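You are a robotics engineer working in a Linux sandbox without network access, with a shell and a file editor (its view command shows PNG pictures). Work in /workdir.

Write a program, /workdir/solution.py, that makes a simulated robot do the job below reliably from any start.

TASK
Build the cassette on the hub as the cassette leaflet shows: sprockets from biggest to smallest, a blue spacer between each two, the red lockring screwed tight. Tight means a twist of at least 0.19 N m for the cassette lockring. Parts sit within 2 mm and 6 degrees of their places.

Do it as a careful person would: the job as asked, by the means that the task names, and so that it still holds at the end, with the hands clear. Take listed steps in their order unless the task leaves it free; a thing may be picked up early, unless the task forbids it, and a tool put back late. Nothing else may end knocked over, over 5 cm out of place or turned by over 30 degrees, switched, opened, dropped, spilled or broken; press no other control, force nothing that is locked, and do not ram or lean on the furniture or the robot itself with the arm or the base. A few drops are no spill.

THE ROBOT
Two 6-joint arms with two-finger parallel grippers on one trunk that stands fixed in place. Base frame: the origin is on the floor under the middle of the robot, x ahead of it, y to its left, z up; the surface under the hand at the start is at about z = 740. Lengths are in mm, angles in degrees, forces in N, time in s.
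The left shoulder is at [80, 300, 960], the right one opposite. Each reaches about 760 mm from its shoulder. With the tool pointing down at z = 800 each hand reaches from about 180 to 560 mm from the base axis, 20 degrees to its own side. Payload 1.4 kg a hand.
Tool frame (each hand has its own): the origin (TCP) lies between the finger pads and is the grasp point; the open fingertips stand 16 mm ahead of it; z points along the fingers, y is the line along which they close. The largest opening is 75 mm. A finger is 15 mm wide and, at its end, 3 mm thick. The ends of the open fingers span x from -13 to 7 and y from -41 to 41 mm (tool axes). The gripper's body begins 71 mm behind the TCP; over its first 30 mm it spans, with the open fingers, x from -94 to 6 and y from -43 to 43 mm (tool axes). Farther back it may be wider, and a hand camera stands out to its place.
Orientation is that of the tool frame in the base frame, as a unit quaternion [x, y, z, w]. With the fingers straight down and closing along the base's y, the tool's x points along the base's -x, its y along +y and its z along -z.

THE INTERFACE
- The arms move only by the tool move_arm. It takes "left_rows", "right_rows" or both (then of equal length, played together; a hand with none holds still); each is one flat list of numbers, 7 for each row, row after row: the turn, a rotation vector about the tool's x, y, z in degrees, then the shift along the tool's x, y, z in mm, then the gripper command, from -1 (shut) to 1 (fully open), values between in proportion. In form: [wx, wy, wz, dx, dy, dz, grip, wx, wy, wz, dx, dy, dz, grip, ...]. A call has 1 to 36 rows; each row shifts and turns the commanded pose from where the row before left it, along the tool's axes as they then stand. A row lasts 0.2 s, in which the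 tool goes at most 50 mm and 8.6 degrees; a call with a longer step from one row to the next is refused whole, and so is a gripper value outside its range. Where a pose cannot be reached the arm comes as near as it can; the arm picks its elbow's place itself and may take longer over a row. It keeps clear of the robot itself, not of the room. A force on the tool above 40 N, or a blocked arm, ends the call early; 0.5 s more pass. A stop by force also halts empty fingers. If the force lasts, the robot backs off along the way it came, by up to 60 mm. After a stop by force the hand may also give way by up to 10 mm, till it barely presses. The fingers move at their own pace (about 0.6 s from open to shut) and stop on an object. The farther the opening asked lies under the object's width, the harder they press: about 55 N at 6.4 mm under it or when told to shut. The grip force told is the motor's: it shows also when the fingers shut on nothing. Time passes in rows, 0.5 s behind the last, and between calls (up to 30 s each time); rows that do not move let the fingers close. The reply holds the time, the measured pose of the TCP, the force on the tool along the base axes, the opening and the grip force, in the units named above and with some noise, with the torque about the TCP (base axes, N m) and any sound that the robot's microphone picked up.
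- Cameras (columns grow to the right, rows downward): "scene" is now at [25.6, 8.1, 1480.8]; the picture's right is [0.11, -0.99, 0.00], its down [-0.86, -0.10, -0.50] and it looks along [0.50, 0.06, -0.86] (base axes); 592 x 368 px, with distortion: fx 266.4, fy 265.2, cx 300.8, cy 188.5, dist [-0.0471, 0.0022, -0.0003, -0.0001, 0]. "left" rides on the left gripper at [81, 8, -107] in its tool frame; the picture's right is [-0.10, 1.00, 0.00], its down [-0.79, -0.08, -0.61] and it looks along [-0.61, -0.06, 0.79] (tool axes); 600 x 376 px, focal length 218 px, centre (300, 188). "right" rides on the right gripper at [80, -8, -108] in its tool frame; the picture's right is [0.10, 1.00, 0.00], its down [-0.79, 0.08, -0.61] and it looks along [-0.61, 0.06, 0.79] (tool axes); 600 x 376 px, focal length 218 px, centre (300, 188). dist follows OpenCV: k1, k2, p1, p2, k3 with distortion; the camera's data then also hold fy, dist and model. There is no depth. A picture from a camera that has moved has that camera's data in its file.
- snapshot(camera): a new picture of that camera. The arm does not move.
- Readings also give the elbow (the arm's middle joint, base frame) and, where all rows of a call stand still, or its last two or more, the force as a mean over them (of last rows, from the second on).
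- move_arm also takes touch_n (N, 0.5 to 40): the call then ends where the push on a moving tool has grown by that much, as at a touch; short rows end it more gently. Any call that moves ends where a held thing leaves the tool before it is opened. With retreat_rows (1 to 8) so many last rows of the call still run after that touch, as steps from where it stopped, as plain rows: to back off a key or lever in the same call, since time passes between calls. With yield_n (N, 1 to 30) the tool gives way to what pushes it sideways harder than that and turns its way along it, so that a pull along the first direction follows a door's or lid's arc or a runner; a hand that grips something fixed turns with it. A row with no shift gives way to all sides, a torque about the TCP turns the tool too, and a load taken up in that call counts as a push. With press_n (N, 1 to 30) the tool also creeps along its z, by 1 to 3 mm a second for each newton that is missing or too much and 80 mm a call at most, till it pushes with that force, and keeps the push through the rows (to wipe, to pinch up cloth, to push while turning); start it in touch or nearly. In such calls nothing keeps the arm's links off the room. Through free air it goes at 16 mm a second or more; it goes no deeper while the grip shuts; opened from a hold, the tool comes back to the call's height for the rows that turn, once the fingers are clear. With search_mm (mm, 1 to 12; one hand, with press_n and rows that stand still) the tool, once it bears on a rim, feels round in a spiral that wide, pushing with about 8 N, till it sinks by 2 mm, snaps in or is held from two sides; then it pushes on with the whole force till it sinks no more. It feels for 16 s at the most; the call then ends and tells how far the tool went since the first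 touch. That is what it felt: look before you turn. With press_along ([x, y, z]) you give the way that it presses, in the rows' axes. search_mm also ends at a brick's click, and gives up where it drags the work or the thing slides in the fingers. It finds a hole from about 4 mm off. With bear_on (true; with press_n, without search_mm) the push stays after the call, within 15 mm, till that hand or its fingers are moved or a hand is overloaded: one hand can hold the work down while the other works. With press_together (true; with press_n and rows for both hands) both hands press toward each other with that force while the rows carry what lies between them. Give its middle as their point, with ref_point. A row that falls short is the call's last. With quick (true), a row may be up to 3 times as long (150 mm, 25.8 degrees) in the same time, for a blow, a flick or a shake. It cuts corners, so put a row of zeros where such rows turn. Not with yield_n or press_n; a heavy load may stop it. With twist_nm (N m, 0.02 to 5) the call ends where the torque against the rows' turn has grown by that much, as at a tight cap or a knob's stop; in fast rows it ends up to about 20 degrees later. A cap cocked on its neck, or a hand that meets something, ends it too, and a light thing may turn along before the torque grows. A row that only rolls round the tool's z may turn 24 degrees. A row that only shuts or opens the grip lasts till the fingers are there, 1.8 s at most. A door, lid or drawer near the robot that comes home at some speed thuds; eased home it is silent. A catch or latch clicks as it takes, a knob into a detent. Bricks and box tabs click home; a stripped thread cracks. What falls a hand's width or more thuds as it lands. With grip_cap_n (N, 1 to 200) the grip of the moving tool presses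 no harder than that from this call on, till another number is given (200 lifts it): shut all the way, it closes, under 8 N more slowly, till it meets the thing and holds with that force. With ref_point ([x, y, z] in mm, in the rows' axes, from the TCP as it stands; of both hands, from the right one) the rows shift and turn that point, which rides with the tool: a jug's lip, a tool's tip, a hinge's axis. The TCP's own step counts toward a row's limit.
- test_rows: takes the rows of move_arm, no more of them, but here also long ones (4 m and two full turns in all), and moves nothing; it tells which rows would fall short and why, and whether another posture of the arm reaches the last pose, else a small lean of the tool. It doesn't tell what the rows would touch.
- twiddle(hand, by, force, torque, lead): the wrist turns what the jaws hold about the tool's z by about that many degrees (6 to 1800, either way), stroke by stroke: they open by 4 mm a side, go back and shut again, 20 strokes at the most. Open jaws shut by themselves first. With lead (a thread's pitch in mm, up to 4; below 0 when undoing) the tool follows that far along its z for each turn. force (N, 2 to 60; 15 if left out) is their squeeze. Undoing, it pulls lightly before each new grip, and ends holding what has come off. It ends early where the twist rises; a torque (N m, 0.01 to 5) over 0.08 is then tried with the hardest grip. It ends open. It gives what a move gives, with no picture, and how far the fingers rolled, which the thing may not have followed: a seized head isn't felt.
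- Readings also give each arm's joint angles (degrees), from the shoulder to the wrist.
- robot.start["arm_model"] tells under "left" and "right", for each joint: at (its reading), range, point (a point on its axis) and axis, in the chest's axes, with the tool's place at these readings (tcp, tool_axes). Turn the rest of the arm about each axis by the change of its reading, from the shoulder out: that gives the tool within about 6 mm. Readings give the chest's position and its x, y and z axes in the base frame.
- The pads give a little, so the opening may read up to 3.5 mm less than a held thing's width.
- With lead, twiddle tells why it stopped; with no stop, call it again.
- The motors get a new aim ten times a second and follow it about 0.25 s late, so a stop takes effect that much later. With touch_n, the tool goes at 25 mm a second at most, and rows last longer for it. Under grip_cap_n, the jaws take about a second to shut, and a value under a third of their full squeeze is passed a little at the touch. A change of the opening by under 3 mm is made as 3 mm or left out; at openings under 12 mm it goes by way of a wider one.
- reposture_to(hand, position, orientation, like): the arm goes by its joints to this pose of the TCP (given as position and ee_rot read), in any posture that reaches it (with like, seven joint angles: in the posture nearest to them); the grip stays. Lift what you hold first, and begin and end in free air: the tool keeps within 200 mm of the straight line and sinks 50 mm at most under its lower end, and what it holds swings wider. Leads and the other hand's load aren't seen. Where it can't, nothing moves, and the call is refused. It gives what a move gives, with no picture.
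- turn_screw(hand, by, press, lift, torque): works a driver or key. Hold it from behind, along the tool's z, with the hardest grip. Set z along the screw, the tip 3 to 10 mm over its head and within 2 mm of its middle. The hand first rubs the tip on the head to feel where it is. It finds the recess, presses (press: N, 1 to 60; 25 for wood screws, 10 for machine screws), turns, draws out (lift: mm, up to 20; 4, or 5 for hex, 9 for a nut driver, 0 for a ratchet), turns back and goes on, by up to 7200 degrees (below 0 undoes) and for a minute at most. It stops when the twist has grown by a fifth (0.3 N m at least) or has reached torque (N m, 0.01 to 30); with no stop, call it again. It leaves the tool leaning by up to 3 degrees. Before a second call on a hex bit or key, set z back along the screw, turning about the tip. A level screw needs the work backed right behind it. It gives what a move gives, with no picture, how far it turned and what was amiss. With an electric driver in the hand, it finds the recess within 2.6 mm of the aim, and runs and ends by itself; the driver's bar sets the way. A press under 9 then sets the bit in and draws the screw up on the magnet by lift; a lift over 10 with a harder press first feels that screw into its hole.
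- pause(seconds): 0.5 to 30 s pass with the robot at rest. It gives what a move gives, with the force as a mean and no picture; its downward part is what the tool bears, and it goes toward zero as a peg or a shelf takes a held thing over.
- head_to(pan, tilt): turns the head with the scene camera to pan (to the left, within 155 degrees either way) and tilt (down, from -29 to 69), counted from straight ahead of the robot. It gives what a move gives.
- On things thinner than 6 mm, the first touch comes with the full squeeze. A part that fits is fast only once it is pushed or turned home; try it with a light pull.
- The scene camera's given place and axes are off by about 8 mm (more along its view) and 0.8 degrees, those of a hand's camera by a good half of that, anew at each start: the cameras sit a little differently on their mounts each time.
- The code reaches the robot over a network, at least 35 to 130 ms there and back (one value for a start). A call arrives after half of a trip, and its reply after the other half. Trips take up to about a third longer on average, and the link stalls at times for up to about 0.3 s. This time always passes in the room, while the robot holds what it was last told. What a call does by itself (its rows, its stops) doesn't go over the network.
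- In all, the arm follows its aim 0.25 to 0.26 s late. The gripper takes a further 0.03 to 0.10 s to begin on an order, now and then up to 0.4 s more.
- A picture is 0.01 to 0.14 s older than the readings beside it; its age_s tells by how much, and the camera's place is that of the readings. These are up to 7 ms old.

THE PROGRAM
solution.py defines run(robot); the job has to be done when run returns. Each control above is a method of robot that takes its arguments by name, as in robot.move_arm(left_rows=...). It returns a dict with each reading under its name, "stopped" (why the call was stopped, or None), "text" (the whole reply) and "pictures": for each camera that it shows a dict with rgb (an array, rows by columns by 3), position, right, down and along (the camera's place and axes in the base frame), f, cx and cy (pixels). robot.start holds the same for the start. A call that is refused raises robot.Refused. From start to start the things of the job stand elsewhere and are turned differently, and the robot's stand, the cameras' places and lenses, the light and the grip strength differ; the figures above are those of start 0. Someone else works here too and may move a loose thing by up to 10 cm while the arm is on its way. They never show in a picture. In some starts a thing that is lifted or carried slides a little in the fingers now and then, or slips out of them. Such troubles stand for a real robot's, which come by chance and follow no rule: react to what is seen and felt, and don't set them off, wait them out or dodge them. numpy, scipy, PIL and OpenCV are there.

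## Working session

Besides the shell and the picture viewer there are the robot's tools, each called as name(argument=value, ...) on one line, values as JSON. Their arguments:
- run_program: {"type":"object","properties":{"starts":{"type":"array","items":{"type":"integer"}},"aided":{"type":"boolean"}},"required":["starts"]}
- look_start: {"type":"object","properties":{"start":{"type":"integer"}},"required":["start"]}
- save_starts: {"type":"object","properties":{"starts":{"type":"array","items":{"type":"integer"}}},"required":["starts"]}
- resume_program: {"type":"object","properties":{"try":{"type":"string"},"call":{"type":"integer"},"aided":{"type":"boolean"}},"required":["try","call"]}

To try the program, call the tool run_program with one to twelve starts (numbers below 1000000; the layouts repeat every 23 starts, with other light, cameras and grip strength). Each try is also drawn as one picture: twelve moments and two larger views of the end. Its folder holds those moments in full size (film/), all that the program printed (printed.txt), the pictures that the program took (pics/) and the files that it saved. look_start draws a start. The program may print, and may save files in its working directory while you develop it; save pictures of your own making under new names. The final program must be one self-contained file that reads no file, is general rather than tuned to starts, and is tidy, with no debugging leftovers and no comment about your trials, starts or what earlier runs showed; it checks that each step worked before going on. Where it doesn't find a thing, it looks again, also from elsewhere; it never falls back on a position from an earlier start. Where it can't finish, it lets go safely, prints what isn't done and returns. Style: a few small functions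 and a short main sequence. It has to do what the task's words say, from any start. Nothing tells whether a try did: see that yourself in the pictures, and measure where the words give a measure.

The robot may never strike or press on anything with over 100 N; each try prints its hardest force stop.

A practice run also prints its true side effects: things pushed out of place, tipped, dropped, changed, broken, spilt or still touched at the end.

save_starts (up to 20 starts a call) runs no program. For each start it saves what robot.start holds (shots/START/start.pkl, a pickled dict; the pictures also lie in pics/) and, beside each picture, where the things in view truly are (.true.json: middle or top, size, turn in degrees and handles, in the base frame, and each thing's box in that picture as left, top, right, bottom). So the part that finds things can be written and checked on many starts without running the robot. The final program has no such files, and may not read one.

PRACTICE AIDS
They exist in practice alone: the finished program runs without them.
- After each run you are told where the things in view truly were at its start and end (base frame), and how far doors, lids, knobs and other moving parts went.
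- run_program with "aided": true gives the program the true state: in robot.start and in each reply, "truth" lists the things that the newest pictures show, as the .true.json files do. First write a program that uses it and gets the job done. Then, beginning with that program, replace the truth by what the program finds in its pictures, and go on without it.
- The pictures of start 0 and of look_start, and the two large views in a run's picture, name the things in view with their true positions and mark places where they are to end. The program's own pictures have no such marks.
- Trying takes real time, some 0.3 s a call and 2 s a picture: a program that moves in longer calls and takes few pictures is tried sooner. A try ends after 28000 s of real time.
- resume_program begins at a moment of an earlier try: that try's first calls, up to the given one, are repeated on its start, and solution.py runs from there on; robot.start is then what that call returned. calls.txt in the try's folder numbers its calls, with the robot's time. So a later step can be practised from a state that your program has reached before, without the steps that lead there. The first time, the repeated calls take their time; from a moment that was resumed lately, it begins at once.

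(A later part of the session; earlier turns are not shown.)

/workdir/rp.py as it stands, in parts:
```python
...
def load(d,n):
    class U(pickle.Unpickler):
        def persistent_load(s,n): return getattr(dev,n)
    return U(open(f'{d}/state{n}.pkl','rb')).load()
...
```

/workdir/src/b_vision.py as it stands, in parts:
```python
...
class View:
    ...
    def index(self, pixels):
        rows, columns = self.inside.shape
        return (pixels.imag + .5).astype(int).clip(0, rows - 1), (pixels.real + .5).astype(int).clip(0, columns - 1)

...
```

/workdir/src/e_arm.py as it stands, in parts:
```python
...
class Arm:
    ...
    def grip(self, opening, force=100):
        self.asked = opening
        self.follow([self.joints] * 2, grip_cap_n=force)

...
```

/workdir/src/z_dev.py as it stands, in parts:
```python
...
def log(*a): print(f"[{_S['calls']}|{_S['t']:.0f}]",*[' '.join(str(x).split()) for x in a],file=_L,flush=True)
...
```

```bash
cd /workdir && cat src/g_task.py
```

```text
# ---------------------------------------------------------------- the steps

def scan_for_board(robot):
    for pan in None, 0, 25, -25:
        if pan is not None:
            robot.head_to(pan=pan, tilt=55)
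        board, match = find_board(robot.snapshot(camera="scene")["pictures"]["scene"])
        log('  scan', pan, match, board[:2, 3], heading_of(board[:, 0]))
        if match > .2:
            return board
    raise Trouble("the green board is not to be seen")


def calibrate(bench, arm, aside):
    """Learn from three views where a hand and its camera truly are. Tells whether the views fit the board."""
    side, pictures = SIDE[arm.hand], []
    arm.asked = 75
    for x, y, z, swing, tilt in (-200, 300, 950, 0, 15), (-170, 200, 900, -45, 15), (-160, 300, 850, 25, 25):
        bench.travel(arm, bench.facing(arm, np.array([x - aside, MAT[1] + side * y, z + aside]), tilt, side * swing))
        pictures.append(arm.snapshot())
    if arm.mount is arm.given_mount:
        arm.find_mount(pictures + [bench.robot.start["pictures"][arm.hand]])
    return arm.mount is not arm.given_mount and np.mean([bench.look(arm, picture).board_share for picture in pictures]) > .42 - aside / 400


def survey(bench, afresh):
    """Make sure of both hands' places; if their views don't fit, start over from what the scene camera shows."""
    for aside in 0, 15, 30:
        if afresh or aside:
            board = scan_for_board(bench.robot)
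            for arm in bench.arms.values():
                arm.start_over(board)
        if all(calibrate(bench, arm, aside) for arm in bench.arms.values()):
            return
        park_both(bench)
    raise Trouble("the hand cameras don't show the board")


def park_both(bench):
    """Take both hands out of the way, the upper one first."""
    for arm in sorted(bench.arms.values(), key=lambda arm: -arm.tool()[2, 3]):
        bench.park(arm)


def straddle(heading, tilt, depth, middle=(2, 0, 12)):
    """The tool with its fingers on both sides of a lying part, their tips this deep under its middle."""
    grasp = pointing((0, 0, 0), heading, tilt) @ inv(shift(*middle))
    return shift(0, 0, depth_of(grasp) - depth) @ grasp


def depth_of(grasp):
    return -place(grasp, np.array([6, 0, 16]))[2]


def stands(frame):
    return abs(frame[2, 2]) < .5


def pinched(grasp):
    return abs(grasp[2, 1]) > .8


def grasps(part):
    """Ways to hold a part by its edges, as (cost, tool frame in the part's frame).

    A sprocket that is too wide for the fingers is held between its bore and its rim.
    Where there is no room under a part, upright fingers still get hold of its edges."""
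    if stands(part.frame):
        styles = [(abs(tilt - 24) / 2 + lean ** 2 / 15, tilt, lean, part.depth) for tilt, lean in product((20, 26, 32, 36), range(0, 21, 5))]
    else:
        styles = [(abs(tilt - 12) / 2 + 5 * (part.depth - depth), tilt, 0, depth) for tilt in range(5, 46, 5) for depth in {part.depth, 3 + 4 * part.wide}]
        styles += [(40 + 3 * tilt, tilt, 0, part.half) for tilt in range(0, 31, 5)]
    for (cost, tilt, lean, depth), angle in product(styles, range(0, 360, 10)):
        if not part.wide:
            yield cost, straddle(angle, tilt, depth)
        for side in (1, -1) * part.wide:
            inner = turn(Z * (angle - 90 * side)) @ shift(0, side * 14, 0) @ turn(X * -side * lean)
            yield cost, inner @ straddle(0, tilt, depth, (-min(7.5, tilt / 2), 0, 0)) @ shift(0, side * part.width / 2, 0)


def strain(arm, *tools):
    """A cost for how near these poses bring the arm to its limits."""
    slack = arm.slack(*tools) if arm.slack(tools[-1]) > 2 else 0
    return abs(arm.solve(tools[0])) @ (.05, 0, 0, 0, .05, .1) - 1.5 * min(slack, 12) if slack > 2 else np.inf


def crowding(free):
    """A cost for how little room there is, by a test of whether a margin is free."""
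    return 60 / (sum(map(free, (2, 5, 10, 15))) + .01) ** 1.5


def placements(bench, arm, grasp):
    """Ways to hold the part over the hub, its notches over the ribs, as (cost, frame on the hub's axis)."""
    lowest = THREAD_TOP if bench.part.wide and not pinched(grasp) else bench.stack_top()
    for angle, droop in product(range(30, 390, 40 if bench.part.teeth else 20), (1, 2, 3, 4) if pinched(grasp) else (0,)):
        frame = turn(Z * angle) @ turn(np.cross(Z, grasp[:3, 2]) * droop)
        tools = [bench.hub(z) @ frame @ grasp for z in (ABOVE_HUB, lowest)]
        yield droop ** 2 / 2 + strain(arm, *tools, tools[1] @ shift(0, 0, -30 * pinched(grasp))), frame


def approach(bench, grasp):
    """The poses on the way to a grasp of the part; a shallow one ends just above it."""
    pose, depth = bench.pose(), depth_of(grasp)
    heights = depth + 15, depth + 4, 3.5 * (depth < bench.part.half + .1)
    return [shift(0, 0, lift) @ pose @ shift(0, 0, height) @ grasp for lift, height in zip((15, 0, 0), heights)]


def ways_to_take(bench):
    """Grasps with which a hand can both take the part and bring it to the hub, the easier ones first."""
    options = []
    for (cost, grasp), arm in product(grasps(bench.part), bench.arms.values()):
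        tools = approach(bench, grasp)
        cost += strain(arm, *tools) + max(0, (MAT[1] - tools[0][1, 3]) * SIDE[arm.hand]) / 20
        if cost < np.inf:
            cost += 15 * sum(norm(difference(tool, tools[-1])) < 15 for tool in bench.part.tried)
            options.append((cost, arm, grasp, tools))
    for cost, arm, grasp, tools in sorted(options, key=lambda option: option[0]):
        cost += min(cost for cost, _ in placements(bench, arm, grasp))
        if cost < np.inf and bench.clear(arm, tools[-1], 2, True):
            yield cost + crowding(lambda margin: all(bench.clear(arm, tool, margin, True) for tool in tools)), (arm, grasp)


def see_part(bench, arm):
    if not bench.see(arm):
        raise Trouble("it is not where it should be")


def see_hub(bench, arm):
    for doubt in 0, 1, 4:
        bench.belief.loosen("hub", doubt * np.array([2, 8, 8]))
        if bench.look(arm).hub_share > .3:
            return
    raise Trouble("the hub is not to be seen")


def take(bench):
    part = bench.part
    arm, grasp = best(islice(ways_to_take(bench), 50))
    log('  plan', arm.hand, np.degrees(np.arcsin(grasp[2, :2])), 'depth %.1f' % depth_of(grasp), arm.solve(bench.pose() @ grasp))
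    part.tried.append(approach(bench, grasp)[-1])
    bench.park(arm.other)
    arm.asked = part.opening
    bench.travel(arm, approach(bench, grasp)[0])
    for stage, tolerance in (1, 2.5), (2, 1.2), (2, 1.5):
        see_part(bench, arm)
        arm.settle(approach(bench, grasp)[stage], tolerance)
    if depth_of(grasp) < part.half + .1:
        arm.follow([arm.bearing(bench.pose() @ grasp, -push) for push in (0, 0, 1, 3, 5)], free=False)
        arm.weight = -5
        log('   pressed', difference(bench.pose() @ grasp, arm.tool()))
    arm.grip(0)
    if abs(arm.opening - part.width) > 8:
        raise Trouble("the fingers missed it")
    held = inv(arm.tool()) @ bench.pose()
    held[1, 3] = inv(grasp)[1, 3]
    bench.expect(part, arm.tool() @ held, SLIP + (0, 0, 4 * part.wide, 0, part.wide, 0), arm)
    lift_out(arm, stands(bench.pose()))
    see_part(bench, arm)


def lift_out(arm, slotted):
    """Lift the held part. A sprocket jams in its slot if the hand lags behind it, so the hand goes ahead."""
    start = arm.tool()
    for ahead in slotted, 2 * slotted:
        arm.follow([arm.solve(shift(ahead * (2 + z / 5), 0, z) @ start) for z in range(0, 33, 4)], free=False)
        log('   lifted', (arm.tool() - start)[:3, 3], arm.opening)
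        if arm.tool()[2, 3] > start[2, 3] + 20:
            return
        arm.glide(start, free=False)
    arm.let_go(14)
    raise Trouble("it is stuck")


def on_hub(bench):
    """How far the part is from the hub's axis, and how high."""
    x, y, z = (inv(bench.hub()) @ bench.pose())[:3, 3]
    return np.hypot(x, y), z


def rim_grasp(part, arm, angle):
    return turn(Z * angle) @ shift(max(part.radius + 3, 44), 0, 0) @ turn(Y * -90) @ turn(Z * 90 * SIDE[arm.hand])


def at_rim(bench, grasp):
    """The level tool for a pinch of the part, which may lie askew."""
    pose = bench.pose()
    level, rim = turn(Z * heading_of(pose[:3, 0])), -grasp[:3, 2] * (bench.part.radius - 6)
    return shift(*place(pose, rim) - place(level, rim)) @ level @ grasp


def pinches(bench, arms):
    for arm, angle in product(arms, range(0, 360, 3)):
        grasp = rim_grasp(bench.part, arm, angle)
        tool = at_rim(bench, grasp)
        cost = strain(arm, tool, tool @ shift(0, 0, -40))
        if cost < np.inf and not bench.solid(place(tool, hand_points(24)), 2, [arm.other] * (len(arms) == 1)).any():
            yield cost / 2 + min(cost for cost, _ in placements(bench, arm, grasp)), (arm, grasp)


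def pinch(bench):
    """Take a wide sprocket by its faces, from the other hand or from the top of the hub."""
    part, giver = bench.part, bench.holder
    arm, grasp = best(pinches(bench, [giver.other] if giver else bench.arms.values()))
    log('  plan', arm.hand, arm.solve(at_rim(bench, grasp)))
    if not giver:
        bench.park(arm)
        bench.watch(arm.other, bench.hub(SPLINE_TOP)[:3, 3])
    arm.asked = 24
    bench.travel(arm, at_rim(bench, grasp) @ shift(0, 0, -40))
    for back, tolerance in (20, 2.5), (0, 1.5):
        bench.look(arm)
        arm.settle(at_rim(bench, grasp) @ shift(0, 0, -back), tolerance)
    bench.look(arm)
    arm.grip(0)
    if not .5 < arm.opening < 4:
        raise Trouble("the fingers missed its rim")
    see_part(bench, arm.other)
    bench.expect(part, bench.pose(), [3, 3, 3, 2, 2, 2], arm)
    if giver:
        giver.grip(part.opening)
        giver.lift(30)


def carry(bench):
    """Bring the part over the hub, leaving room at a wide sprocket's rim for the other hand."""
    part, arm = bench.part, bench.holder
    grasp = inv(bench.pose()) @ arm.tool()
    taker = place(rim_grasp(part, arm.other, -90 * SIDE[arm.hand]), hand_points(24))

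    def nearness(frame):
        return crowding(lambda margin: not in_hand(place(inv(frame @ grasp), taker), arm.opening, 8 + 2 * margin).any())

    frame = best((cost + (nearness(frame) if part.wide else 0), frame) for cost, frame in placements(bench, arm, grasp))
    bench.travel(arm, shift(30 * part.wide, 0, 0) @ bench.hub(ABOVE_HUB) @ frame @ grasp)
    see_part(bench, arm)


def thread_on(bench, watcher, rest, sink):
    """Lower the held part over the hub, feeling round for the way in. Tells whether it sank past its resting height."""
    arm = bench.holder
    frame = best(placements(bench, arm, inv(bench.pose()) @ arm.tool()))
    at = lambda z, twist=0: bench.hub(z) @ turn(Z * twist) @ frame @ inv(bench.pose()) @ arm.tool()
    see_part(bench, watcher)
    arm.settle(at(max(THREAD_TOP, rest) + 7), 1.5)
    see_part(bench, watcher)
    for attempt, reach in enumerate((2, 2.5, 3.5, 4.5)):
        arm.settle(at(rest + 4), 1)
        see_part(bench, watcher)
        arm.settle(at(rest + 3.5), 1.2)
        path = [arm.solve(at(z)) for z in (rest + 2, rest + 1, rest)]
        for t in np.linspace(0, 1, int(6 + 4 * reach)):
            size = reach * np.sin(np.pi * t ** 1.5)
            path.append(arm.bearing(shift(*polar(size, (400 + 150 * reach) * t)) @ at(rest - .5, size * np.sin(9 * t)), -.7 - t ** 3))
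        arm.follow(path + [arm.bearing(at(rest - 2), -2.5)], free=False)
        log('   spiral')
        bench.see(watcher)
        offset, z = on_hub(bench)
        if z < rest - 3.5 or z < rest - sink and offset < 2:
            log('   force', arm.reply[arm.hand + '_gripper_force'], 'attempts', attempt + 1)
            return True
    return False


def slide_down(arm, drop):
    down = shift(0, 0, -drop) @ arm.tool()
    for push in range(4):
        if arm.tool()[2, 3] > down[2, 3] + 1.5:
            arm.follow([arm.bearing(tool, -.5 * push) for tool in between(arm.tool(), down, 3 if push else 7)], free=False)
            log('   down', (arm.tool() - down)[:3, 3])


def put_on(bench):
    part, arm = bench.part, bench.holder
    watcher = arm.other if part.wide else arm
    if part.wide:
        bench.watch(watcher, bench.hub(SPLINE_TOP)[:3, 3])
    see_hub(bench, watcher)
    rest, seat = bench.rest(), bench.stack_top() + part.half
    if thread_on(bench, watcher, rest, min(3, .3 + .22 * (rest - seat))) and part is not bench.waiting[-1]:
        slide_down(arm, (arm.tool()[2, 3] if part.wide else on_hub(bench)[1]) - seat - (5.5 if bench.stack else 3))
    bench.expect(part, bench.hub(max(seat, rest - 4) if part is bench.waiting[-1] else seat) @ turn(Z * heading_of((inv(bench.hub()) @ bench.pose())[:, 0])), [3, 3, 3, 1, 1, 2])
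    arm.let_go(4 if part.wide else 12)
    if part.wide:
        arm.glide(arm.tool() @ shift(0, 0, -42), 5, free=False)
    arm.lift(20 if part.wide else 930 - arm.tool()[2, 3])
    see_part(bench, watcher)
    if not threaded(bench):
        raise Trouble("it has not gone onto the hub")


def threaded(bench):
    offset, z = on_hub(bench)
    return not bench.holder and offset < 2 and bench.stack_top() - 1 < z < bench.rest() - 1


def press_home(bench):
    """See that the part lies on the stack; push it down with both fingertips while it doesn't."""
    part = bench.part
    seat = bench.stack_top() + part.half
    for push in 0, 4, 8:
        if push:
            normal, span = bench.pose()[:3, 2], min(62, 2 * part.radius - 10) if part.teeth else 39
            tools = [(arm, bench.hub(seat) @ straddle(angle, tilt, -part.half, (6, 0, 16)))
                     for arm, angle, tilt in product(bench.arms.values(), range(0, 360, 10), range(10, 41, 10))]
            arm, tool = best((strain(arm, shift(0, 0, ABOVE_HUB - seat) @ tool, tool) - 200 * abs(normal @ tool[:3, 1]), (arm, tool)) for arm, tool in tools)
            bench.park(arm.other)
            arm.asked = span
            bench.travel(arm, shift(0, 0, ABOVE_HUB - seat) @ tool)
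            for z in THREAD_TOP, on_hub(bench)[1] + 6:
                bench.look(arm)
                arm.settle(shift(0, 0, z - seat) @ tool)
            arm.follow([arm.solve(frame) for frame in between(arm.tool(), tool, 8)] + [arm.bearing(tool, -push)], free=False)
            arm.lift(930 - arm.tool()[2, 3])
            bench.expect(part, bench.hub(seat) @ turn(Z * heading_of((inv(bench.hub()) @ bench.pose())[:, 0])), [3, 3, 3, 1, 1, 2])
            see_part(bench, arm)
        if abs(on_hub(bench)[1] - seat) < 1.3 and norm(bench.pose()[:2, 2]) < np.radians(4):
            log('   SEATED %.2f' % (on_hub(bench)[1] - seat))
            return
    raise Trouble("it doesn't slide down to its place")


def screw_tight(bench):
    """Turn the lockring, stroke by stroke, till the twist stands well above what the free turning showed."""
    part, z, twists = bench.part, on_hub(bench)[1], [.14] * 5
    ahead = lambda arm: heading_of(bench.hub()[:3, 3] - arm.shoulder[:3, 3])
    at = lambda arm, angle, lift=0: shift(*bench.hub()[:2, 3], z + lift) @ straddle(ahead(arm) + angle, 22, min(5, z - SPLINE_TOP - .8))
    sweep = lambda arm: [angle for angle in range(80, -81, -8) if arm.slack(at(arm, angle, 3)) > 2]
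    arm = best((norm(difference(arm.tool(), at(arm, 0))) / 50 - len(sweep(arm)), arm) for arm in bench.arms.values() if sweep(arm))
    bench.park(arm.other)
    arm.asked, angle = 54, 0
    bench.travel(arm, at(arm, angle, 20))
    for _ in range(14):
        angles = sweep(arm)
        arm.follow([arm.solve(at(arm, a, 3)) for a in np.linspace(angle, angles[0], len(angles))])
        bench.see(arm)
        z, angle = on_hub(bench)[1], angles[0]
        arm.settle(at(arm, angle))
        arm.grip(0, 40)
        if abs(arm.opening - part.width) > 5:
            raise Trouble("the fingers missed it")
        tight = lambda: min(twists[-2:]) > np.median(twists) + .32
        while angle > angles[-1] and not tight():
            start, angle = angle, max(angles[-1], angle - (4 if max(twists[-2:]) > np.median(twists) + .1 else 24))
            arm.follow([arm.bearing(at(arm, a), -.5) for a in np.arange(angle, start, 6)[::-1]], free=False)
            twists.append(arm.reply[arm.hand + "_ft_torque"][2])
            log('   turn', angle, (arm.tool() - at(arm, angle))[:3, 3], arm.reply[arm.hand + '_ft_torque'], arm.reply[arm.hand + '_contact_force'], arm.opening)
        arm.let_go(13)
        if tight():
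            arm.lift(35)
            see_part(bench, arm)
            if on_hub(bench)[1] > bench.stack_top() + part.half + 3.2:
                raise Trouble("it is tight before it is down")
            return
    raise Trouble("it doesn't get tight")


# ---------------------------------------------------------------- finding a lost part

def lying_places(bench, arm, picture):
    """Frames at which something round and of the part's size seems to lie."""
    part = bench.part
    view = View(dict(picture, rgb=cv2.GaussianBlur(picture["rgb"], (0, 0), 2 if part.teeth else .5)))
    outline = (ring_model(part.radius - 5, 16.8, 0, ANY) if part.teeth else part.model[part.model[:, 7] != ANY])[::2]
    grid = np.array(list(product(range(-400, 110, 4), range(-700, 470, 4), (745, 765))), float)
    sight = arm.camera()[:3, 3] - grid
    grid = grid[view.inside[view.index(view.pixel(place(inv(arm.camera()), grid)))] & (sight[:, 2] > .45 * norm(sight, axis=1))]
    pixels, ahead = (view.pixel(place(inv(arm.camera()), grid[:, None] + outline[:, :3] + step * outline[:, 3:6])) for step in (0, .1))
    scores = view.agreement(pixels, -1j * np.exp(1j * np.angle(ahead - pixels)), int(outline[0, 7]), 1.5)
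    scores = (np.tanh(8 * scores) * view.inside[view.index(pixels)]).mean(1)
    for other in bench.waiting[1:]:
        scores[norm(grid - other.frame[:3, 3], axis=1) < 30] = -1
    for _ in range(10 * bool(len(grid))):
        spot = grid[scores.argmax()]
        scores[norm(grid - spot, axis=1) < 35] = -1
        yield shift(*spot)


def best_sighting(bench, arm, frames, view):
    """The share of the part's edges that the best fit near any of these frames finds, and its frame."""
    part, fits = bench.part, [(0, frames[0])]
    for frame, angle in product(frames, range(0, 360 if part.teeth else 1, 40)):
        frame = frame @ turn(Z * angle)
        fit = view.fit(bench.visible(arm, part.model, frame), inv(arm.camera()) @ frame, np.diag([8, 8, 10, 4, 4, 6]) ** 2)
        frame = frame @ nudge(fit.nudge)
        eye = (inv(frame) @ arm.camera())[:3, 3]
        if eye[2] > .33 * norm(eye) and all(norm((frame - other.frame)[:3, 3]) > 20 for other in bench.waiting[1:]):
            fits.append((fit.share, frame))
    return max(fits, key=lambda fit: fit[0])


def look_at(bench, point):
    arm = bench.arms["left" if point[1] > MAT[1] else "right"]
    bench.park(arm.other)
    bench.watch(arm, np.array(point))
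    return arm, arm.snapshot()


def sightings(bench, last):
    """Look at one spot after the other, and at what seems to be the part again from near."""
    part, hub = bench.part, bench.hub(SPLINE_TOP)[:3, 3]
    frames = [last, part.home] + [bench.hub(z) @ turn(Z * 30) for z in np.linspace(bench.stack_top(), bench.rest() + 2, 4)]
    spots = [(*last[:2, 3], 830)] * int(norm(last[:2, 3] - hub[:2]) > 90) + [hub + 20 * Y, hub - 20 * Y]
    for spot in spots + [(x, MAT[1] + y, 850) for x in (-60, -260) for y in (120, -120, 350, -350)]:
        arm, picture = look_at(bench, spot)
        view = bench.look(arm, picture)
        share, frame = best_sighting(bench, arm, frames + list(lying_places(bench, arm, picture)), view)
        log('  sighting %.2f' % share, frame[:3, 3], np.degrees(frame[:2, 2]))
        if share > .35:
            arm, picture = look_at(bench, frame[:3, 3])
            yield best_sighting(bench, arm, [frame], bench.look(arm, picture))


def locate(bench):
    """Search for the part on the hub, in its place on the board, and wherever it may have fallen."""
    last, found = bench.pose(), []
    bench.expect(bench.part, np.eye(4), NUDGED)
    for share, frame in sightings(bench, last):
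        log('  FOUND %.2f' % share, frame[:3, 3], np.degrees(frame[:2, 2]))
        if share > .4:
            found.append((-share, frame))
        if share > .5:
            break
    bench.expect(bench.part, best(found) if found else last, NUDGED)
    if not found:
        raise Trouble("it is nowhere to be seen")


def withdraw(bench, arm):
    """Open a hand that is near things, and draw it back along its fingers."""
    if arm.asked == 0:
        arm.let_go(14)
    if not bench.clear(arm, arm.tool(), 30):
        arm.glide(arm.tool() @ shift(0, 0, -40), free=False)
        arm.lift(15)


def set_down(bench):
    """Lower the held part onto what is under it, and let it go."""
    arm = bench.holder
    if not arm:
        return
    drop = next(drop for drop in range(0, 1000, 2) if not bench.clear(arm, shift(0, 0, -drop - 2) @ arm.tool(), 1))
    arm.lift(-drop)
    bench.expect(bench.part, bench.pose(), NUDGED)
    withdraw(bench, arm)


def free_hands(bench):
    """Draw back each hand that doesn't hold the part any more."""
    if bench.holder and (bench.holder.asked or bench.holder.opening < .5):
        bench.expect(bench.part, bench.pose(), NUDGED)
    for arm in bench.arms.values():
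        if arm is not bench.holder:
            withdraw(bench, arm)


# ---------------------------------------------------------------- the job

def fit_part(bench):
    """Bring the part in work from wherever it is to its place."""
    part = bench.part
    if not threaded(bench):
        if not bench.holder and not (part.wide and on_hub(bench)[0] < 15):
            take(bench)
        if bench.holder and not pinched(inv(part.frame)):
            carry(bench)
        if part.wide and not (bench.holder and pinched(inv(part.frame))):
            pinch(bench)
        put_on(bench)
    (screw_tight if part is bench.waiting[-1] else press_home)(bench)


def regroup(bench, retry):
    """Get ready for another try; every second time the part is taken afresh."""
    free_hands(bench)
    if retry % 2 == 0:
        set_down(bench)
    if not bench.holder:
        park_both(bench)
        survey(bench, False)
        locate(bench)


def works(step, bench, *arguments):
    """Tell whether a step works, and print why if it doesn't."""
    try:
        step(bench, *arguments)
        return True
    except (Trouble, bench.robot.Refused) as trouble:
        print(f"{bench.part.name}: {trouble}" if bench.part else trouble)
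        report(bench, trouble)
        return False


def add_part(bench, part):
    bench.expect(part, part.home, [2, 2, 4, .5, 2, 1] if part.wide else [.5, .5, 3, 2, 2, .3])
    for retry in range(7):
        if (retry == 0 or works(regroup, bench, retry)) and works(fit_part, bench):
            return bench.stack_up()
    raise Trouble("it could not be fitted")


def build(bench):
    for part in list(bench.waiting):
        add_part(bench, part)


def run(robot):
    bench = Bench(robot)
    if works(survey, bench, True) and works(build, bench):
        print("The cassette is built and its lockring is tight.")
        log('DONE')
    else:
        print("Not done:", ", ".join(part.name for part in bench.waiting))
        works(free_hands, bench)
        works(set_down, bench)
    works(park_both, bench)
```

```bash
cd /workdir && cat src/z_dev.py src/z_modes.py; cat res.py e1.py sm.py lg.sh tr.py; ls; ls runs | tail -50
```

```text
_STATE=None
import pickle,time as _time,traceback
np.set_printoptions(precision=1,suppress=True,linewidth=200)
_L=open('log.txt','w');_S=dict(n=0,t=0,calls=0,items=[],t0=_time.time())
def log(*a): print(f"[{_S['calls']}|{_S['t']:.0f}]",*[' '.join(str(x).split()) for x in a],file=_L,flush=True)
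def _wrap(obj,name,fn):
    old=obj[name] if isinstance(obj,dict) else getattr(obj,name);new=lambda *a,**k:fn(old,*a,**k)
    obj.__setitem__(name,new) if isinstance(obj,dict) else setattr(obj,name,new)
def _bm(old,self,view,model,frame_of,enough):
    f0=frame_of();fit=old(self,view,model,frame_of,enough);_S['fit']=fit;_S['items'].append((view.n,np.float32(model),f0,f0@nudge(fit.nudge),fit.share,fit.share>=enough));return fit
_wrap(Belief,'match',_bm)
def _vi(old,self,p): old(self,p);self.n=p.get('n',-1)
_wrap(View,'__init__',_vi)
def _m(old,self,arm,view,model,frame_of,enough):
    t0=arm.tool();ok=old(self,arm,view,model,frame_of,enough);f=_S['fit'];w='%.2f'%f.share+('' if ok>=enough else ' FAIL')
    if model is BOARD: _S['line']=[f'pic{view.n}',arm.hand[0],'board',w,(arm.tool()-t0)[:3,3]]
    elif model is self.hub_model: log(*_S['line'],'hub',w,self.belief['hub'])
    else:
        p=inv(self.hub())@self.pose();near=norm(p[:2,3])<30;p=p if near else self.pose()
        log('   part',w,'nudge',f.nudge,'ONHUB' if near else 'at',p[:3,3],'tilt',np.degrees(p[:2,2]),'phase %.1f'%((heading_of(p[:3,0])-10)%40-20),*(['inhand',(inv(self.holder.tool())@self.pose())[:3,3],self.belief['part'][:3]] if self.holder else []))
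    return ok
_wrap(Bench,'match',_m)
def _st(old,self,tool,*a,**k):
    c=_S['calls'];r=old(self,tool,*a,**k)
    if _S['calls']>c: log('  settle',self.hand[0],_S['calls']-c,(self.tool()-tool)[:3,3])
    return r
_wrap(Arm,'settle',_st)
def _gr(old,self,*a,**k): r=old(self,*a,**k);log('  grip',a,'->',self.opening,self.reply[self.hand+'_gripper_force'],'q',self.joints.round());return r
_wrap(Arm,'grip',_gr)
_TRACE=[]
def _se(old,self,aims,**k):
    try: return old(self,aims,**k)
    finally:
        r=self.reply;h=self.hand
        _TRACE.append(dict(call=_S['calls'],t=_S['t'],hand=h,cmd=joints_for(h,aims[-1]),q=self.joints.copy(),raw=r[h+'_joint angles'],f=r[h+'_contact_force'],m=r[h+'_ft_torque'],w=r[h+'_gripper_width'],g=r[h+'_gripper_force'],tool=self.tool(),rows=len(aims),opt=k,text=r['text']))
_wrap(Arm,'send',_se)
class _Robot:
    def __init__(s,r): s.r=r;s.start=r.start;s.Refused=r.Refused
    def __getattr__(s,name):
        def call(**k):
            r=getattr(s.r,name)(**k);_S['calls']+=1;_S['t']=r.get('time',_S['t'])
            if r.get('truth'): _S['truth']=r['truth']
            for p in r.get('pictures',{}).values(): p['n']=_S['calls'];cv2.imwrite(f"p{p['n']:04d}.png",p['rgb'][:,:,::-1])
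            odd=[l for l in r['text'].split('\n') if not l.startswith(('time','left_','right_','chest','head pan','left joints allow','right joints allow'))]
            if name!='snapshot' and(odd or r['stopped']): log('  !!',name,odd)
            return r
        return call
def _save(bench):
    rb=[a.robot for a in bench.arms.values()]
    for a in bench.arms.values(): a.robot=None;a.reply=dict(getattr(a,'reply',{}))
    r0=getattr(bench,'robot',None);bench.robot=None
    class P(pickle.Pickler):
        def persistent_id(s,o): return o.__name__ if isinstance(o,type) and globals().get(o.__name__) is o and o.__module__==Bench.__module__ else None
    P(open(f"state{_S['calls']}.pkl",'wb')).dump(bench);bench.robot=r0
    for a,r in zip(bench.arms.values(),rb): a.robot=r
def _load(robot):
    import base64,io,zlib
    class U(pickle.Unpickler):
        def persistent_load(s,n): return globals()[n]
    b=U(io.BytesIO(zlib.decompress(base64.b64decode(_STATE)))).load();b.robot=robot;_S['calls']=_CALL
    for a in b.arms.values(): a.robot=robot
    for h,(c,q,w) in _SYNC.items(): a=b.arms[h];a.command=chain(h,c)[-1];a.note(chain(h,q)[-1]);a.opening=w
    return b
def _step(name):
    def f(old,bench,*a,**k): log('==',name,bench.waiting[0].name);_save(bench);return old(bench,*a,**k)
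    if name in globals(): _wrap(globals(),name,f)
for _n in('add_part','carry','pinch','put_on','screw_tight','regroup'): _step(_n)
_run=run
def _start(robot): return next((s for s,p in _STARTS.items() if norm(np.subtract(p,robot.start['right_position']+robot.start['left_position']))<1),None)
def report(b,e): log('TROUBLE',b.part and b.part.name,[(f.name,f.lineno) for f in traceback.extract_tb(e.__traceback__) if f.name not in('<lambda>','f','_se','_st','_gr')][1:],repr(e))
_build=build
def build(b): _MODES.get(_start(b.robot),_MODES.get('all',_build))(b)
def run(robot):
    try: _run(_Robot(robot)) if not _STATE else _RESUME(_load(_Robot(robot)))
    except Exception as e: log('EXC',[(f.name,f.lineno) for f in traceback.extract_tb(e.__traceback__)[-5:]],repr(e))
    finally: log('END real',round(_time.time()-_S['t0']),'cpu',round(_time.process_time()));pickle.dump(_S['items'],open('fits.pkl','wb'));pickle.dump(_TRACE,open('trace.pkl','wb'))
_STARTS={0: [295.2, -413.5, 992.7, 338.8, 296.4, 995.5], 1: [289.6, -422.0, 991.5, 272.9, 191.8, 1027.7], 2: [264.5, -458.9, 1023.7, 289.8, 162.3, 995.4], 3: [296.4, -410.5, 992.5, 300.6, 259.0, 1016.5], 4: [282.0, -433.9, 990.9, 274.9, 191.0, 1032.9], 5: [289.7, -424.4, 1018.9, 283.3, 174.3, 994.7], 6: [272.6, -450.0, 992.9, 298.5, 152.2, 994.6], 7: [268.2, -459.9, 993.4, 259.3, 93.3, 1028.6], 8: [293.9, -412.8, 992.9, 320.0, 225.0, 994.3], 9: [296.7, -410.8, 990.9, 281.1, 177.6, 995.2], 10: [282.8, -435.2, 992.1, 289.9, 162.9, 995.1], 11: [298.4, -402.3, 992.4, 328.6, 255.5, 995.8], 12: [289.0, -426.9, 992.6, 289.7, 169.1, 995.4], 13: [304.0, -386.3, 993.0, 309.0, 245.5, 995.3], 14: [288.9, -427.1, 993.0, 291.2, 161.3, 995.1], 15: [297.4, -407.5, 1013.0, 281.6, 177.2, 995.3], 16: [303.2, -391.6, 993.2, 295.9, 260.7, 995.1]}
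_MODES={}
_FAULT={}
def _carry(old,b):
    k=next((k for k in _FAULT if b.part.name.startswith(k)),None)
    if k is None: return old(b)
    p=_FAULT.pop(k);a=b.holder;old(b)
    if p[2]>880: a.settle(shift(*(place(b.hub(),np.array(p))-b.pose()[:3,3]))@a.tool())
    else: b.travel(a,shift(*(p-b.pose()[:3,3]))@a.tool())
    a.grip(75);raise Trouble('injected')
_wrap(globals(),'carry',_carry)
def _faulty(keep,**faults):
    def f(b):
        _FAULT.update({k[1:].replace('_',' '):v for k,v in faults.items()});w=b.waiting
        b.waiting=[w[i] for i in keep]+[p for i,p in enumerate(w) if i not in keep]
        for p in b.waiting[:len(keep)]:
            if not works(add_part,b,p): works(free_hands,b);works(set_down,b);b.waiting.pop(0)
    return f
def _truth(b):
    T=_S.get('truth');T=T['things'] if isinstance(T,dict) else T
    if T and b.part:
        a=b.arms['left'];p=(inv(a.base())@b.pose())[:3,3];T=[t for t in T if ('sprocket' in t['name'] and abs(t['size'][0]-2*b.part.radius)<2.2 if b.part.teeth else b.part.name[:6] in t['name'])]
        T=sorted(T,key=lambda t:-t['centre'][2] if p[2]>830 else norm(t['centre']-p))[:1]
        log('   TRUE',*[(t['centre'],t['yaw'],t['tilt']) for t in T])
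_wrap(Bench,'see',lambda old,b,a:(old(b,a),_truth(b))[0])
_MODES={0:_faulty([0,1,2],_28=(-270,-20,840),_spacer_1=(-250,-300,790),_25=(0,0,906)),
3:_faulty([0,1,4,3],_28=(3,2,908),_spacer_1=(8,5,910),_23=(-110,-330,850),_spacer_2=(-45,-130,800)),
9:_faulty([12,16,14],_15=(-250,100,790),_13=(-60,50,800),_14=(6,-6,910)),
7:_faulty([6,8,10],_21=(-260,-250,840),_19=(-100,120,850),_17=(25,0,915))}
# res.py RUNDIR CALL 'expr using b' [extra.py] : build solution.py for resume_program
import sys,zlib,base64,os,glob,pickle,re
d,c=sys.argv[1],int(sys.argv[2]);n=max(k for k in(int(re.findall(r'state(\d+)',f)[0]) for f in glob.glob(d+'/state*.pkl')) if k<=c)
T={e['hand']:(e['cmd'].tolist(),e['q'].tolist(),e['w']) for e in pickle.load(open(d+'/trace.pkl','rb')) if n<e['call']<=c}
os.system('sh mk.sh');s=base64.b64encode(zlib.compress(open(f'{d}/state{n}.pkl','rb').read()))
open('solution.py','a').write(f'\n_STATE={s!r}\n_CALL={c}\n_SYNC={T}\n_RESUME=lambda b:{sys.argv[3]}\n'+''.join(open(f).read() for f in sys.argv[4:]))
_save=lambda b:None
def probe(b):
    a=b.holder;t=a.tool()
    for k in range(1,26):
        a.glide(shift(0,0,4*k)@t,free=False);log('z %.0f'%a.tool()[2,3],a.opening,a.reply[a.hand+'_gripper_force'])
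    b.see(a);t=a.tool()
    for k in range(1,20):
        a.glide(t@turn(Z*-4*k),free=False);log('r',k,a.opening,a.reply[a.hand+'_gripper_force'])
    carry(b)
    for k in range(6):
        b.travel(a,shift(0,200*(-1)**k,0)@a.tool());log('w',a.opening);b.see(a)
# sm.py RUN : one line per start
import sys,glob,re
for d in sorted(glob.glob(f'runs/{sys.argv[1]}_start*'),key=lambda d:int(d.split('start')[1])):
    o=[];tr=[]
    for l in open(d+'/log.txt'):
        c=l[1:l.index('|')]
        if '== add_part' in l: n=l.split('add_part ')[1].strip();o.append(n[:2] if 'tooth' in n else n[0]+n[-1])
        elif 'attempts' in l and l.split()[-1]!='1': o[-1]+='x'+l.split()[-1]
        elif 'TROUBLE' in l or 'EXC' in l: o+=o==[] and [''] or [];o[-1]+='!';tr.append('    '+re.sub(r"[(),']|Trouble|-tooth sprocket|TROUBLE ",'',l.strip())[:190])
        elif 'FOUND' in l: tr.append('    '+l.strip()[:150])
        elif 'DONE' in l: o.append('DONE')
        elif 'END' in l: o.append(l.strip())
    print(d.split('start')[1]+':',' '.join(o));[print(t) for t in tr]
# lg.sh RUN START fromcall tocall [all]
awk -F'[][|]' -v a=$3 -v b=$4 '$2>=a&&$2<=b' runs/$1_start$2/log.txt | { [ -n "$5" ] && cat || grep -v 'board 0.[2-9][0-9] \['; } | sed 's/nudge \[[^]]*\] //; s/^\[\([0-9]*\)|[0-9]*\]/\1/; s/np.float64//; s/\[ /[/g; s/ \]/]/g' | cut -c1-160
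# tr.py RUNDIR from to : per-move trace
from dev import *
T=pickle.load(open(sys.argv[1]+'/trace.pkl','rb'));a,b=(int(x) for x in sys.argv[2:4])
s=lambda x,p=1:' '.join(f'{v:.{p}f}' for v in x)
last={}
for e in T:
    h=e['hand'];q0=last.get(h,e['q']);last[h]=e['q']
    if a<=e['call']<=b: print(e['call'],h[0],e['rows'],'q',s(e['q'],0),'| dq',s(e['q']-q0,2),'| cmd-q',s(e['cmd']-e['q'],2),'| tcp',s(e['tool'][:3,3]),*(['f',s(e['f']),'m',e['m'],'w',e['w'],e['g']] if len(sys.argv)>4 else []))
arm.py
arm2.py
ba.py
base.py
bba.py
bfit.py
dev.py
e1.py
e2.py
e3.py
e4.py
ed.py
fr.py
geo.py
gfit.py
gfit2.py
ik.py
ins.py
kin.py
kp.py
lay.py
lg.sh
li.py
mk.sh
old
ov.py
pics
plan.py
res.py
rp.py
rr.sh
rs.py
runs
sheet.py
shots
sm.py
solution.py
sr.py
src
start0
t.py
t10.py
t11.py
t2.py
t3.py
t4.py
t5.py
t6.py
t7.py
t8.py
t9.py
tr.py
v
x.py
zoom.py
013_start7
014_start0
014_start13
014_start2
014_start4
014_start6
014_start7
015_start6
016_start6
017_start0
017_start4
017_start7
018_start0
018_start4
018_start7
019_start0
019_start7
020_start0
020_start13
020_start2
020_start7
021_start13
022_start0
022_start1
022_start10
022_start13
022_start2
022_start3
022_start4
022_start5
022_start6
022_start7
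022_start8
022_start9
023_start9
024_start0
024_start1
024_start10
024_start13
024_start2
024_start3
024_start4
024_start5
024_start6
024_start7
024_start8
024_start9
025_start4
026_start4
027_start4
```

View /workdir/start0/pics/000_scene.png

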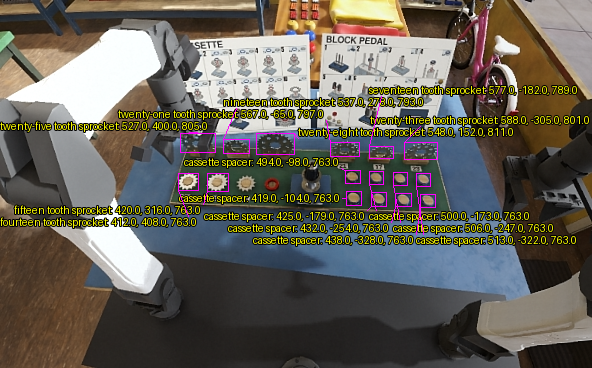

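```bash
cd /workdir && python3 sm.py 024 | cut -c1-170 | awk '/^[0-9]/{n=0} {if(n++<9)print}'
```

```text
0: 28! s1!x2 25!!!!!!!!! DONE! [224|496] END real 1062 cpu 148
    [28|62] 28 [fit_part 1223 _carry 1362] injected
    [48|118] FOUND 0.83 [-270.7 -21.7 740.9] [-0.1 0.2]
    [108|247] spacer 1 [fit_part 1223 _carry 1362] injected
    [128|285] FOUND 0.59 [-251.2 -300.1 738.8] [-0.6 0.4]
    [194|415] 25 [fit_part 1223 _carry 1362] injected
    [214|472] FOUND 0.72 [-125.8 -113.5 887.7] [0. 0.2]
    [216|482] 25 [fit_part 1225 pinch 966 travel 738 follow 512 send 503] "the right arms move ended early out of reach"
    [217|485] 25 [regroup 1232 free_hands 1211 withdraw 1190 glide 521 follow 512 send 503] "the right arms move ended early out of reach"
1: 28!! s1 25!!!!!!!! [633|2319] END real 4948 cpu 1144
    [27|53] 28 [fit_part 1221 take 914 lift_out 928] it is stuck
    [47|117] FOUND 0.51 [ -0.3 -1. 809.6] [-57.3 -0. ]
    [62|145] 28 [fit_part 1221 take 914 lift_out 928] it is stuck
    [82|207] FOUND 0.52 [ -2.1 0.8 810.2] [-57.3 -0. ]
    [186|378] 25 [fit_part 1221 take 914 lift_out 928] it is stuck
    [206|435] FOUND 0.39 [ -3.4 247.5 806.7] [-57.3 0.3]
    [216|511] FOUND 0.35 [ -3. 247.3 806.9] [-57.3 0.9]
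    [224|567] FOUND 0.42 [ -2.5 247.3 805.7] [-57.3 0.3]
2: 28!! s1x3 25 s2 23 s3 21!!!!!!!! [567|1430] END real 3338 cpu 541
    [30|58] 28 [fit_part 1221 take 914 lift_out 928] it is stuck
    [50|121] FOUND 0.66 [ -0.2 -0.4 809.6] [-57.3 0. ]
    [66|152] 28 [fit_part 1221 take 914 lift_out 928] it is stuck
    [86|214] FOUND 0.65 [ -2.3 -1.3 810.1] [-57.3 0. ]
    [368|665] 21 [fit_part 1221 take 914 lift_out 928] it is stuck
    [388|719] FOUND 0.47 [ -3.4 -220.4 798.9] [-57.3 0.3]
    [396|771] FOUND 0.45 [ -3.6 -220.5 799.4] [-57.3 0.1]
    [404|820] FOUND 0.45 [ -3.4 -220.5 799.1] [-57.3 0.3]
3: 28! s1!!!!!!!! 23!!!!!!!! s2!!!!!!!! DONE [1079|2431] END real 3641 cpu 497
    [30|61] 28 [fit_part 1223 _carry 1362] injected
    [51|131] FOUND 0.78 [-123.8 -115.6 887.2] [ 5.6 -3.8]
    [100|216] spacer 1 [fit_part 1223 _carry 1362] injected
    [121|266] FOUND 0.11 [-145.2 -349. 742.5] [-0.1 -1.8]
    [126|283] FOUND 0.00 [-80.7 23.6 763.5] [0.2 1.4]
    [131|297] FOUND 0.04 [-153. -345.7 745.9] [ 3.2 -0.9]
    [141|333] FOUND 0.00 [ -67.9 -225. 745.2] [ 2.3 -2.3]
    [155|374] FOUND 0.00 [-134.8 -304.4 744. ] [ 2. -3.3]
4: 28! s1 25! s2x2 23 s3 21!! s4 19!!!!!!!! [874|2165] END real 4730 cpu 789
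    [27|55] 28 [fit_part 1221 take 914 lift_out 928] it is stuck
    [47|118] FOUND 0.60 [ -0.4 1. 810. ] [-57.3 0.1]
    [135|269] 25 [fit_part 1223 _carry 1358 carry 991 travel 738 follow 512 send 503] "the left arms move ended early stopped in row 7 left hand: the held thing left the 
    [157|329] FOUND 0.75 [ 62.9 167.1 748.2] [8.3 0.1]
    [352|627] 21 [fit_part 1221 take 914 lift_out 928] it is stuck
    [372|685] FOUND 0.81 [ -6.2 -133. 752.4] [ 0.1 -0.1]
    [391|716] 21 [fit_part 1221 take 914 lift_out 922 follow 512 send 503] "the right arms move ended early stopped in row 4 right hand: the held thing left the tool; the
    [413|771] FOUND 0.80 [ -12.3 -134.6 752.1] [ 0.1 -0.2]
5: 28! s1x2 25 s2 23! s3 21!!!!!! s4!!!!!!!! [1650|4087] END real 7630 cpu 1426
    [31|58] 28 [fit_part 1221 take 914 lift_out 928] it is stuck
    [51|121] FOUND 0.63 [ 0.3 0.1 809.2] [-57.3 0. ]
    [213|388] 23 [fit_part 1221 take 914 lift_out 928] it is stuck
    [254|622] FOUND 0.17 [ 83. 141.3 743.4] [-5.9 7.5]
    [265|690] FOUND 0.72 [-220.1 -575. 741. ] [-0. -0.1]
    [343|828] 21 [fit_part 1221 take 900 travel 739] the left hand has no free way
    [360|878] FOUND 0.41 [ -1.8 -219.3 798.3] [-57.3 0.3]
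    [365|908] FOUND 0.32 [-131.4 -106. 869.2] [0. 0.1]
6: 28 s1 25! s2 23 s3 21!!!!!!!! [616|2180] END real 4643 cpu 1025
    [98|174] 25 [fit_part 1221 take 914 lift_out 928] it is stuck
    [118|233] FOUND 0.52 [ -2. 247.6 804.6] [-57.3 0.1]
    [277|499] 21 [fit_part 1221 take 914 lift_out 928] it is stuck
    [303|606] FOUND 0.00 [ -2.8 -216.8 797.7] [-57.3 -0.2]
    [317|705] FOUND 0.00 [ -2.2 -217.5 797.4] [-57.3 0.1]
    [329|773] 21 [regroup 1238 locate 1182] it is nowhere to be seen
    [353|881] FOUND 0.00 [ -2.2 -216.9 796.9] [-57.3 0.2]
    [364|958] FOUND 0.32 [-129.5 -106.1 868.7] [-0. 0.5]
7: 21!!!!!!!! 19!! 17!!!!!!!! DONE [650|1612] END real 3319 cpu 484
    [31|58] 21 [fit_part 1221 take 914 lift_out 928] it is stuck
    [51|119] FOUND 0.53 [ -1.9 -218.4 796.1] [-57.2 -0.1]
    [64|147] 21 [fit_part 1221 take 914 lift_out 928] it is stuck
    [84|209] FOUND 0.57 [ -0.1 -218.9 795.7] [-57.3 0.1]
    [98|239] 21 [fit_part 1221 take 914 lift_out 928] it is stuck
    [118|300] FOUND 0.51 [ -1.4 -218.5 795.6] [-57.3 -0.3]
    [133|329] 21 [fit_part 1221 take 914 lift_out 928] it is stuck
    [153|386] FOUND 0.52 [ -1.3 -218.8 795.7] [-57.3 0. ]
8: 28 s1 25 s2 23!!!!!! s3 21!!!!!!!! [1040|3218] END real 5757 cpu 1307
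    [190|325] 23 [fit_part 1221 take 914 lift_out 928] it is stuck
    [210|382] FOUND 0.50 [ -2.7 -458.1 801.8] [-57.3 0.1]
    [224|487] FOUND 0.46 [ -2.6 -457.9 801.6] [-57.3 0. ]
    [229|516] FOUND 0.31 [-129. -105.9 865.5] [6. 3.8]
    [234|546] FOUND 0.49 [ -2.8 -458.1 802.1] [-57.3 0. ]
    [242|601] FOUND 0.51 [ -2.7 -458.2 801.9] [-57.3 0.1]
    [263|634] 23 [fit_part 1221 take 914 lift_out 928] it is stuck
    [283|692] FOUND 0.51 [ -1. -457.9 801.9] [-57.3 -0.2]
9: 15! 13!x4 14!!x4 DONE [290|547] END real 1309 cpu 145
    [27|56] 15 [fit_part 1223 _carry 1362] injected
    [47|102] FOUND 0.67 [-249.5 97.2 741.3] [ 0.1 -0.2]
    [96|187] 13 [fit_part 1223 _carry 1362] injected
    [116|236] FOUND 0.64 [-58.9 49. 754.1] [ 0.5 -0.3]
    [186|342] 14 [fit_part 1223 _carry 1362] injected
    [207|400] FOUND 0.69 [ -17.9 -150.4 753.5] [0.2 0.4]
    [207|400] 14 [fit_part 1221 take 895 best 602] no hand reaches there
    [227|454] FOUND 0.68 [ -17.8 -150.3 753.4] [0.3 0.1]
10: 28! s1 25 s2 23 s3 21!!!!!!!! [717|2373] END real 4949 cpu 1065
    [31|59] 28 [fit_part 1221 take 914 lift_out 928] it is stuck
    [51|122] FOUND 0.58 [ -0.4 1. 809.8] [-57.3 -0.1]
    [302|536] 21 [fit_part 1221 take 914 lift_out 928] it is stuck
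    [322|591] FOUND 0.45 [ -1.1 -219.8 796.7] [-57.3 0.2]
    [330|648] FOUND 0.45 [ -1.1 -220. 797. ] [-57.3 0.1]
    [338|698] FOUND 0.44 [ -1.1 -219.9 796.8] [-57.3 0.2]
    [343|726] FOUND 0.35 [-130. -106.1 869.2] [-0.5 0.4]
    [348|754] FOUND 0.33 [-129.3 -121.5 870.1] [ 0. -0.2]
13: 28!!!! s1 25 s2 23!!!!!!!! [808|3025] END real 5708 cpu 1511
    [27|54] 28 [fit_part 1221 take 914 lift_out 928] it is stuck
    [49|142] FOUND 0.47 [ -3. 0.7 812.1] [-57.3 -0.1]
    [55|186] FOUND 0.45 [ -2.5 -0.3 810.7] [-57.3 -0.1]
    [59|216] FOUND 0.46 [ -2.4 -0. 810.7] [-57.3 -0.1]
    [65|257] FOUND 0.46 [ -2.9 0.5 811.8] [-57.3 -0.1]
    [69|282] FOUND 0.45 [ -2.5 0. 810.7] [-57.3 -0.1]
    [77|341] FOUND 0.47 [ -2.3 -0.3 810.6] [-57.3 0. ]
    [105|449] 28 [fit_part 1221 take 914 lift_out 928] it is stuck
```

```bash
cd /workdir && python3 sm.py 022 | cut -c1-200; grep -h '!!' runs/02[0-4]_*/log.txt | sed 's/^\[[0-9|]*\]//; s/[0-9.]\+/N/g' | sort | uniq -c | sort -rn | cut -c1-260 | head -20
```

```text
      6  !! move_arm ['stopped in row N (right hand): the held thing left the tool; the commanded pose is now the measured one']
      6  !! move_arm ["right hand out of reach, approached as far as the arm can: row N (row N: the arm would meet the robot's body; short by N mm and N degrees)"]
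      5  !! move_arm ['stopped in row N (left hand): the held thing left the tool; the commanded pose is now the measured one']
      2  !! move_arm ['heard: thud']
      2  !! move_arm ['heard: thud', 'stopped in row N (left hand): the held thing left the tool; the commanded pose is now the measured one']
      1  !! move_arm ['right hand out of reach, approached as far as the arm can: row N (row N: joint N, N at its end (N is at the shoulder); short by N mm and N degrees)']
      1  !! move_arm ['left hand out of reach, approached as far as the arm can: row N (row N: the arm would meet the other arm; short by N mm and N degrees)']
      1  !! move_arm ['heard: thud', 'stopped in row N (right hand): the held thing left the tool; the commanded pose is now the measured one']
      1  !! move_arm ["right hand out of reach, approached as far as the arm can: row N (row N: the arm would meet the robot's body; short by N mm and N degrees)", 'the right forearm leant on something, up to N N']Traceback (most recent call last):
  File "/workdir/sm.py", line 8, in <module>
    elif 'attempts' in l and l.split()[-1]!='1': o[-1]+='x'+l.split()[-1]
                                                 ~^^^^
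IndexError: list index out of range
```

```bash
cd /workdir && cat > dr.py <<'E'
import sys,glob,re,pickle,numpy as np
np.set_printoptions(precision=1,suppress=True)
for r in sys.argv[1:]:
  for d in sorted(glob.glob(f'runs/{r}_start*')):
    try: L=open(d+'/log.txt').read().split('\n');T=pickle.load(open(d+'/trace.pkl','rb'))
    except Exception as e: continue
    part=plan=grip=''
    for l in L:
        if '==' in l: part=l.split('== ')[1][:34]
        if ' plan' in l: plan=l.split('plan')[1][:36]
        if 'grip (0' in l: grip=l[:12]+l.split('->')[1][:11]
        if 'held thing left' in l:
            c=int(l[1:l.index('|')]);g=int(grip[1:grip.index('|')])
            E=[e for e in T if g<=e['call']<=c]
            print(d[5:],l[:10],part,'|',plan,'|',grip,'w',[e['w'] for e in E],'d',(E[-1]['tool']-E[0]['tool'])[:3,3])
E
python3 dr.py 019 020 021 022 023 024 | cut -c1-250; ls runs/024_start4 | grep -v '^p0\|^state'; tail -20 runs/024_start4/printed.txt
```

```text
020_start13 [100|162]  hand_over 25-tooth sprocket |  left [-35.4 -10. ] [ 38. 44.9 122.  | [97|153] gri 37.5 51.9  w [37.5, 37.3, 0.0] d [ -51.7 -308.   138.5]
020_start13 [100|162]  hand_over 25-tooth sprocket |  left [-35.4 -10. ] [ 38. 44.9 122.  | [97|153] gri 37.5 51.9  w [37.5, 37.3, 0.0] d [ -51.7 -308.   138.5]
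calls.txt
film
film.png
fits.pkl
log.txt
pics
printed.txt
solution.py
trace.pkl
28-tooth sprocket: it is stuck
25-tooth sprocket: the left arm's move ended early (stopped in row 7 (left hand): the held thing left the tool; the commanded pose is now the measured one)
21-tooth sprocket: it is stuck
21-tooth sprocket: the right arm's move ended early (stopped in row 4 (right hand): the held thing left the tool; the commanded pose is now the measured one)
19-tooth sprocket: the left hand is held up
19-tooth sprocket: the left hand is held up
19-tooth sprocket: it is stuck
19-tooth sprocket: the left hand is held up
19-tooth sprocket: it is stuck
19-tooth sprocket: the left hand is held up
19-tooth sprocket: it is stuck
19-tooth sprocket: it could not be fitted
Not done: 19-tooth sprocket, spacer 5, 17-tooth sprocket, spacer 6, 15-tooth sprocket, spacer 7, 14-tooth sprocket, spacer 8, 13-tooth sprocket, lockringTraceback (most recent call last):
  File "/workdir/dr.py", line 13, in <module>
    c=int(l[1:l.index('|')]);g=int(grip[1:grip.index('|')])
                                          ~~~~~~~~~~^^^^^
ValueError: substring not found
```

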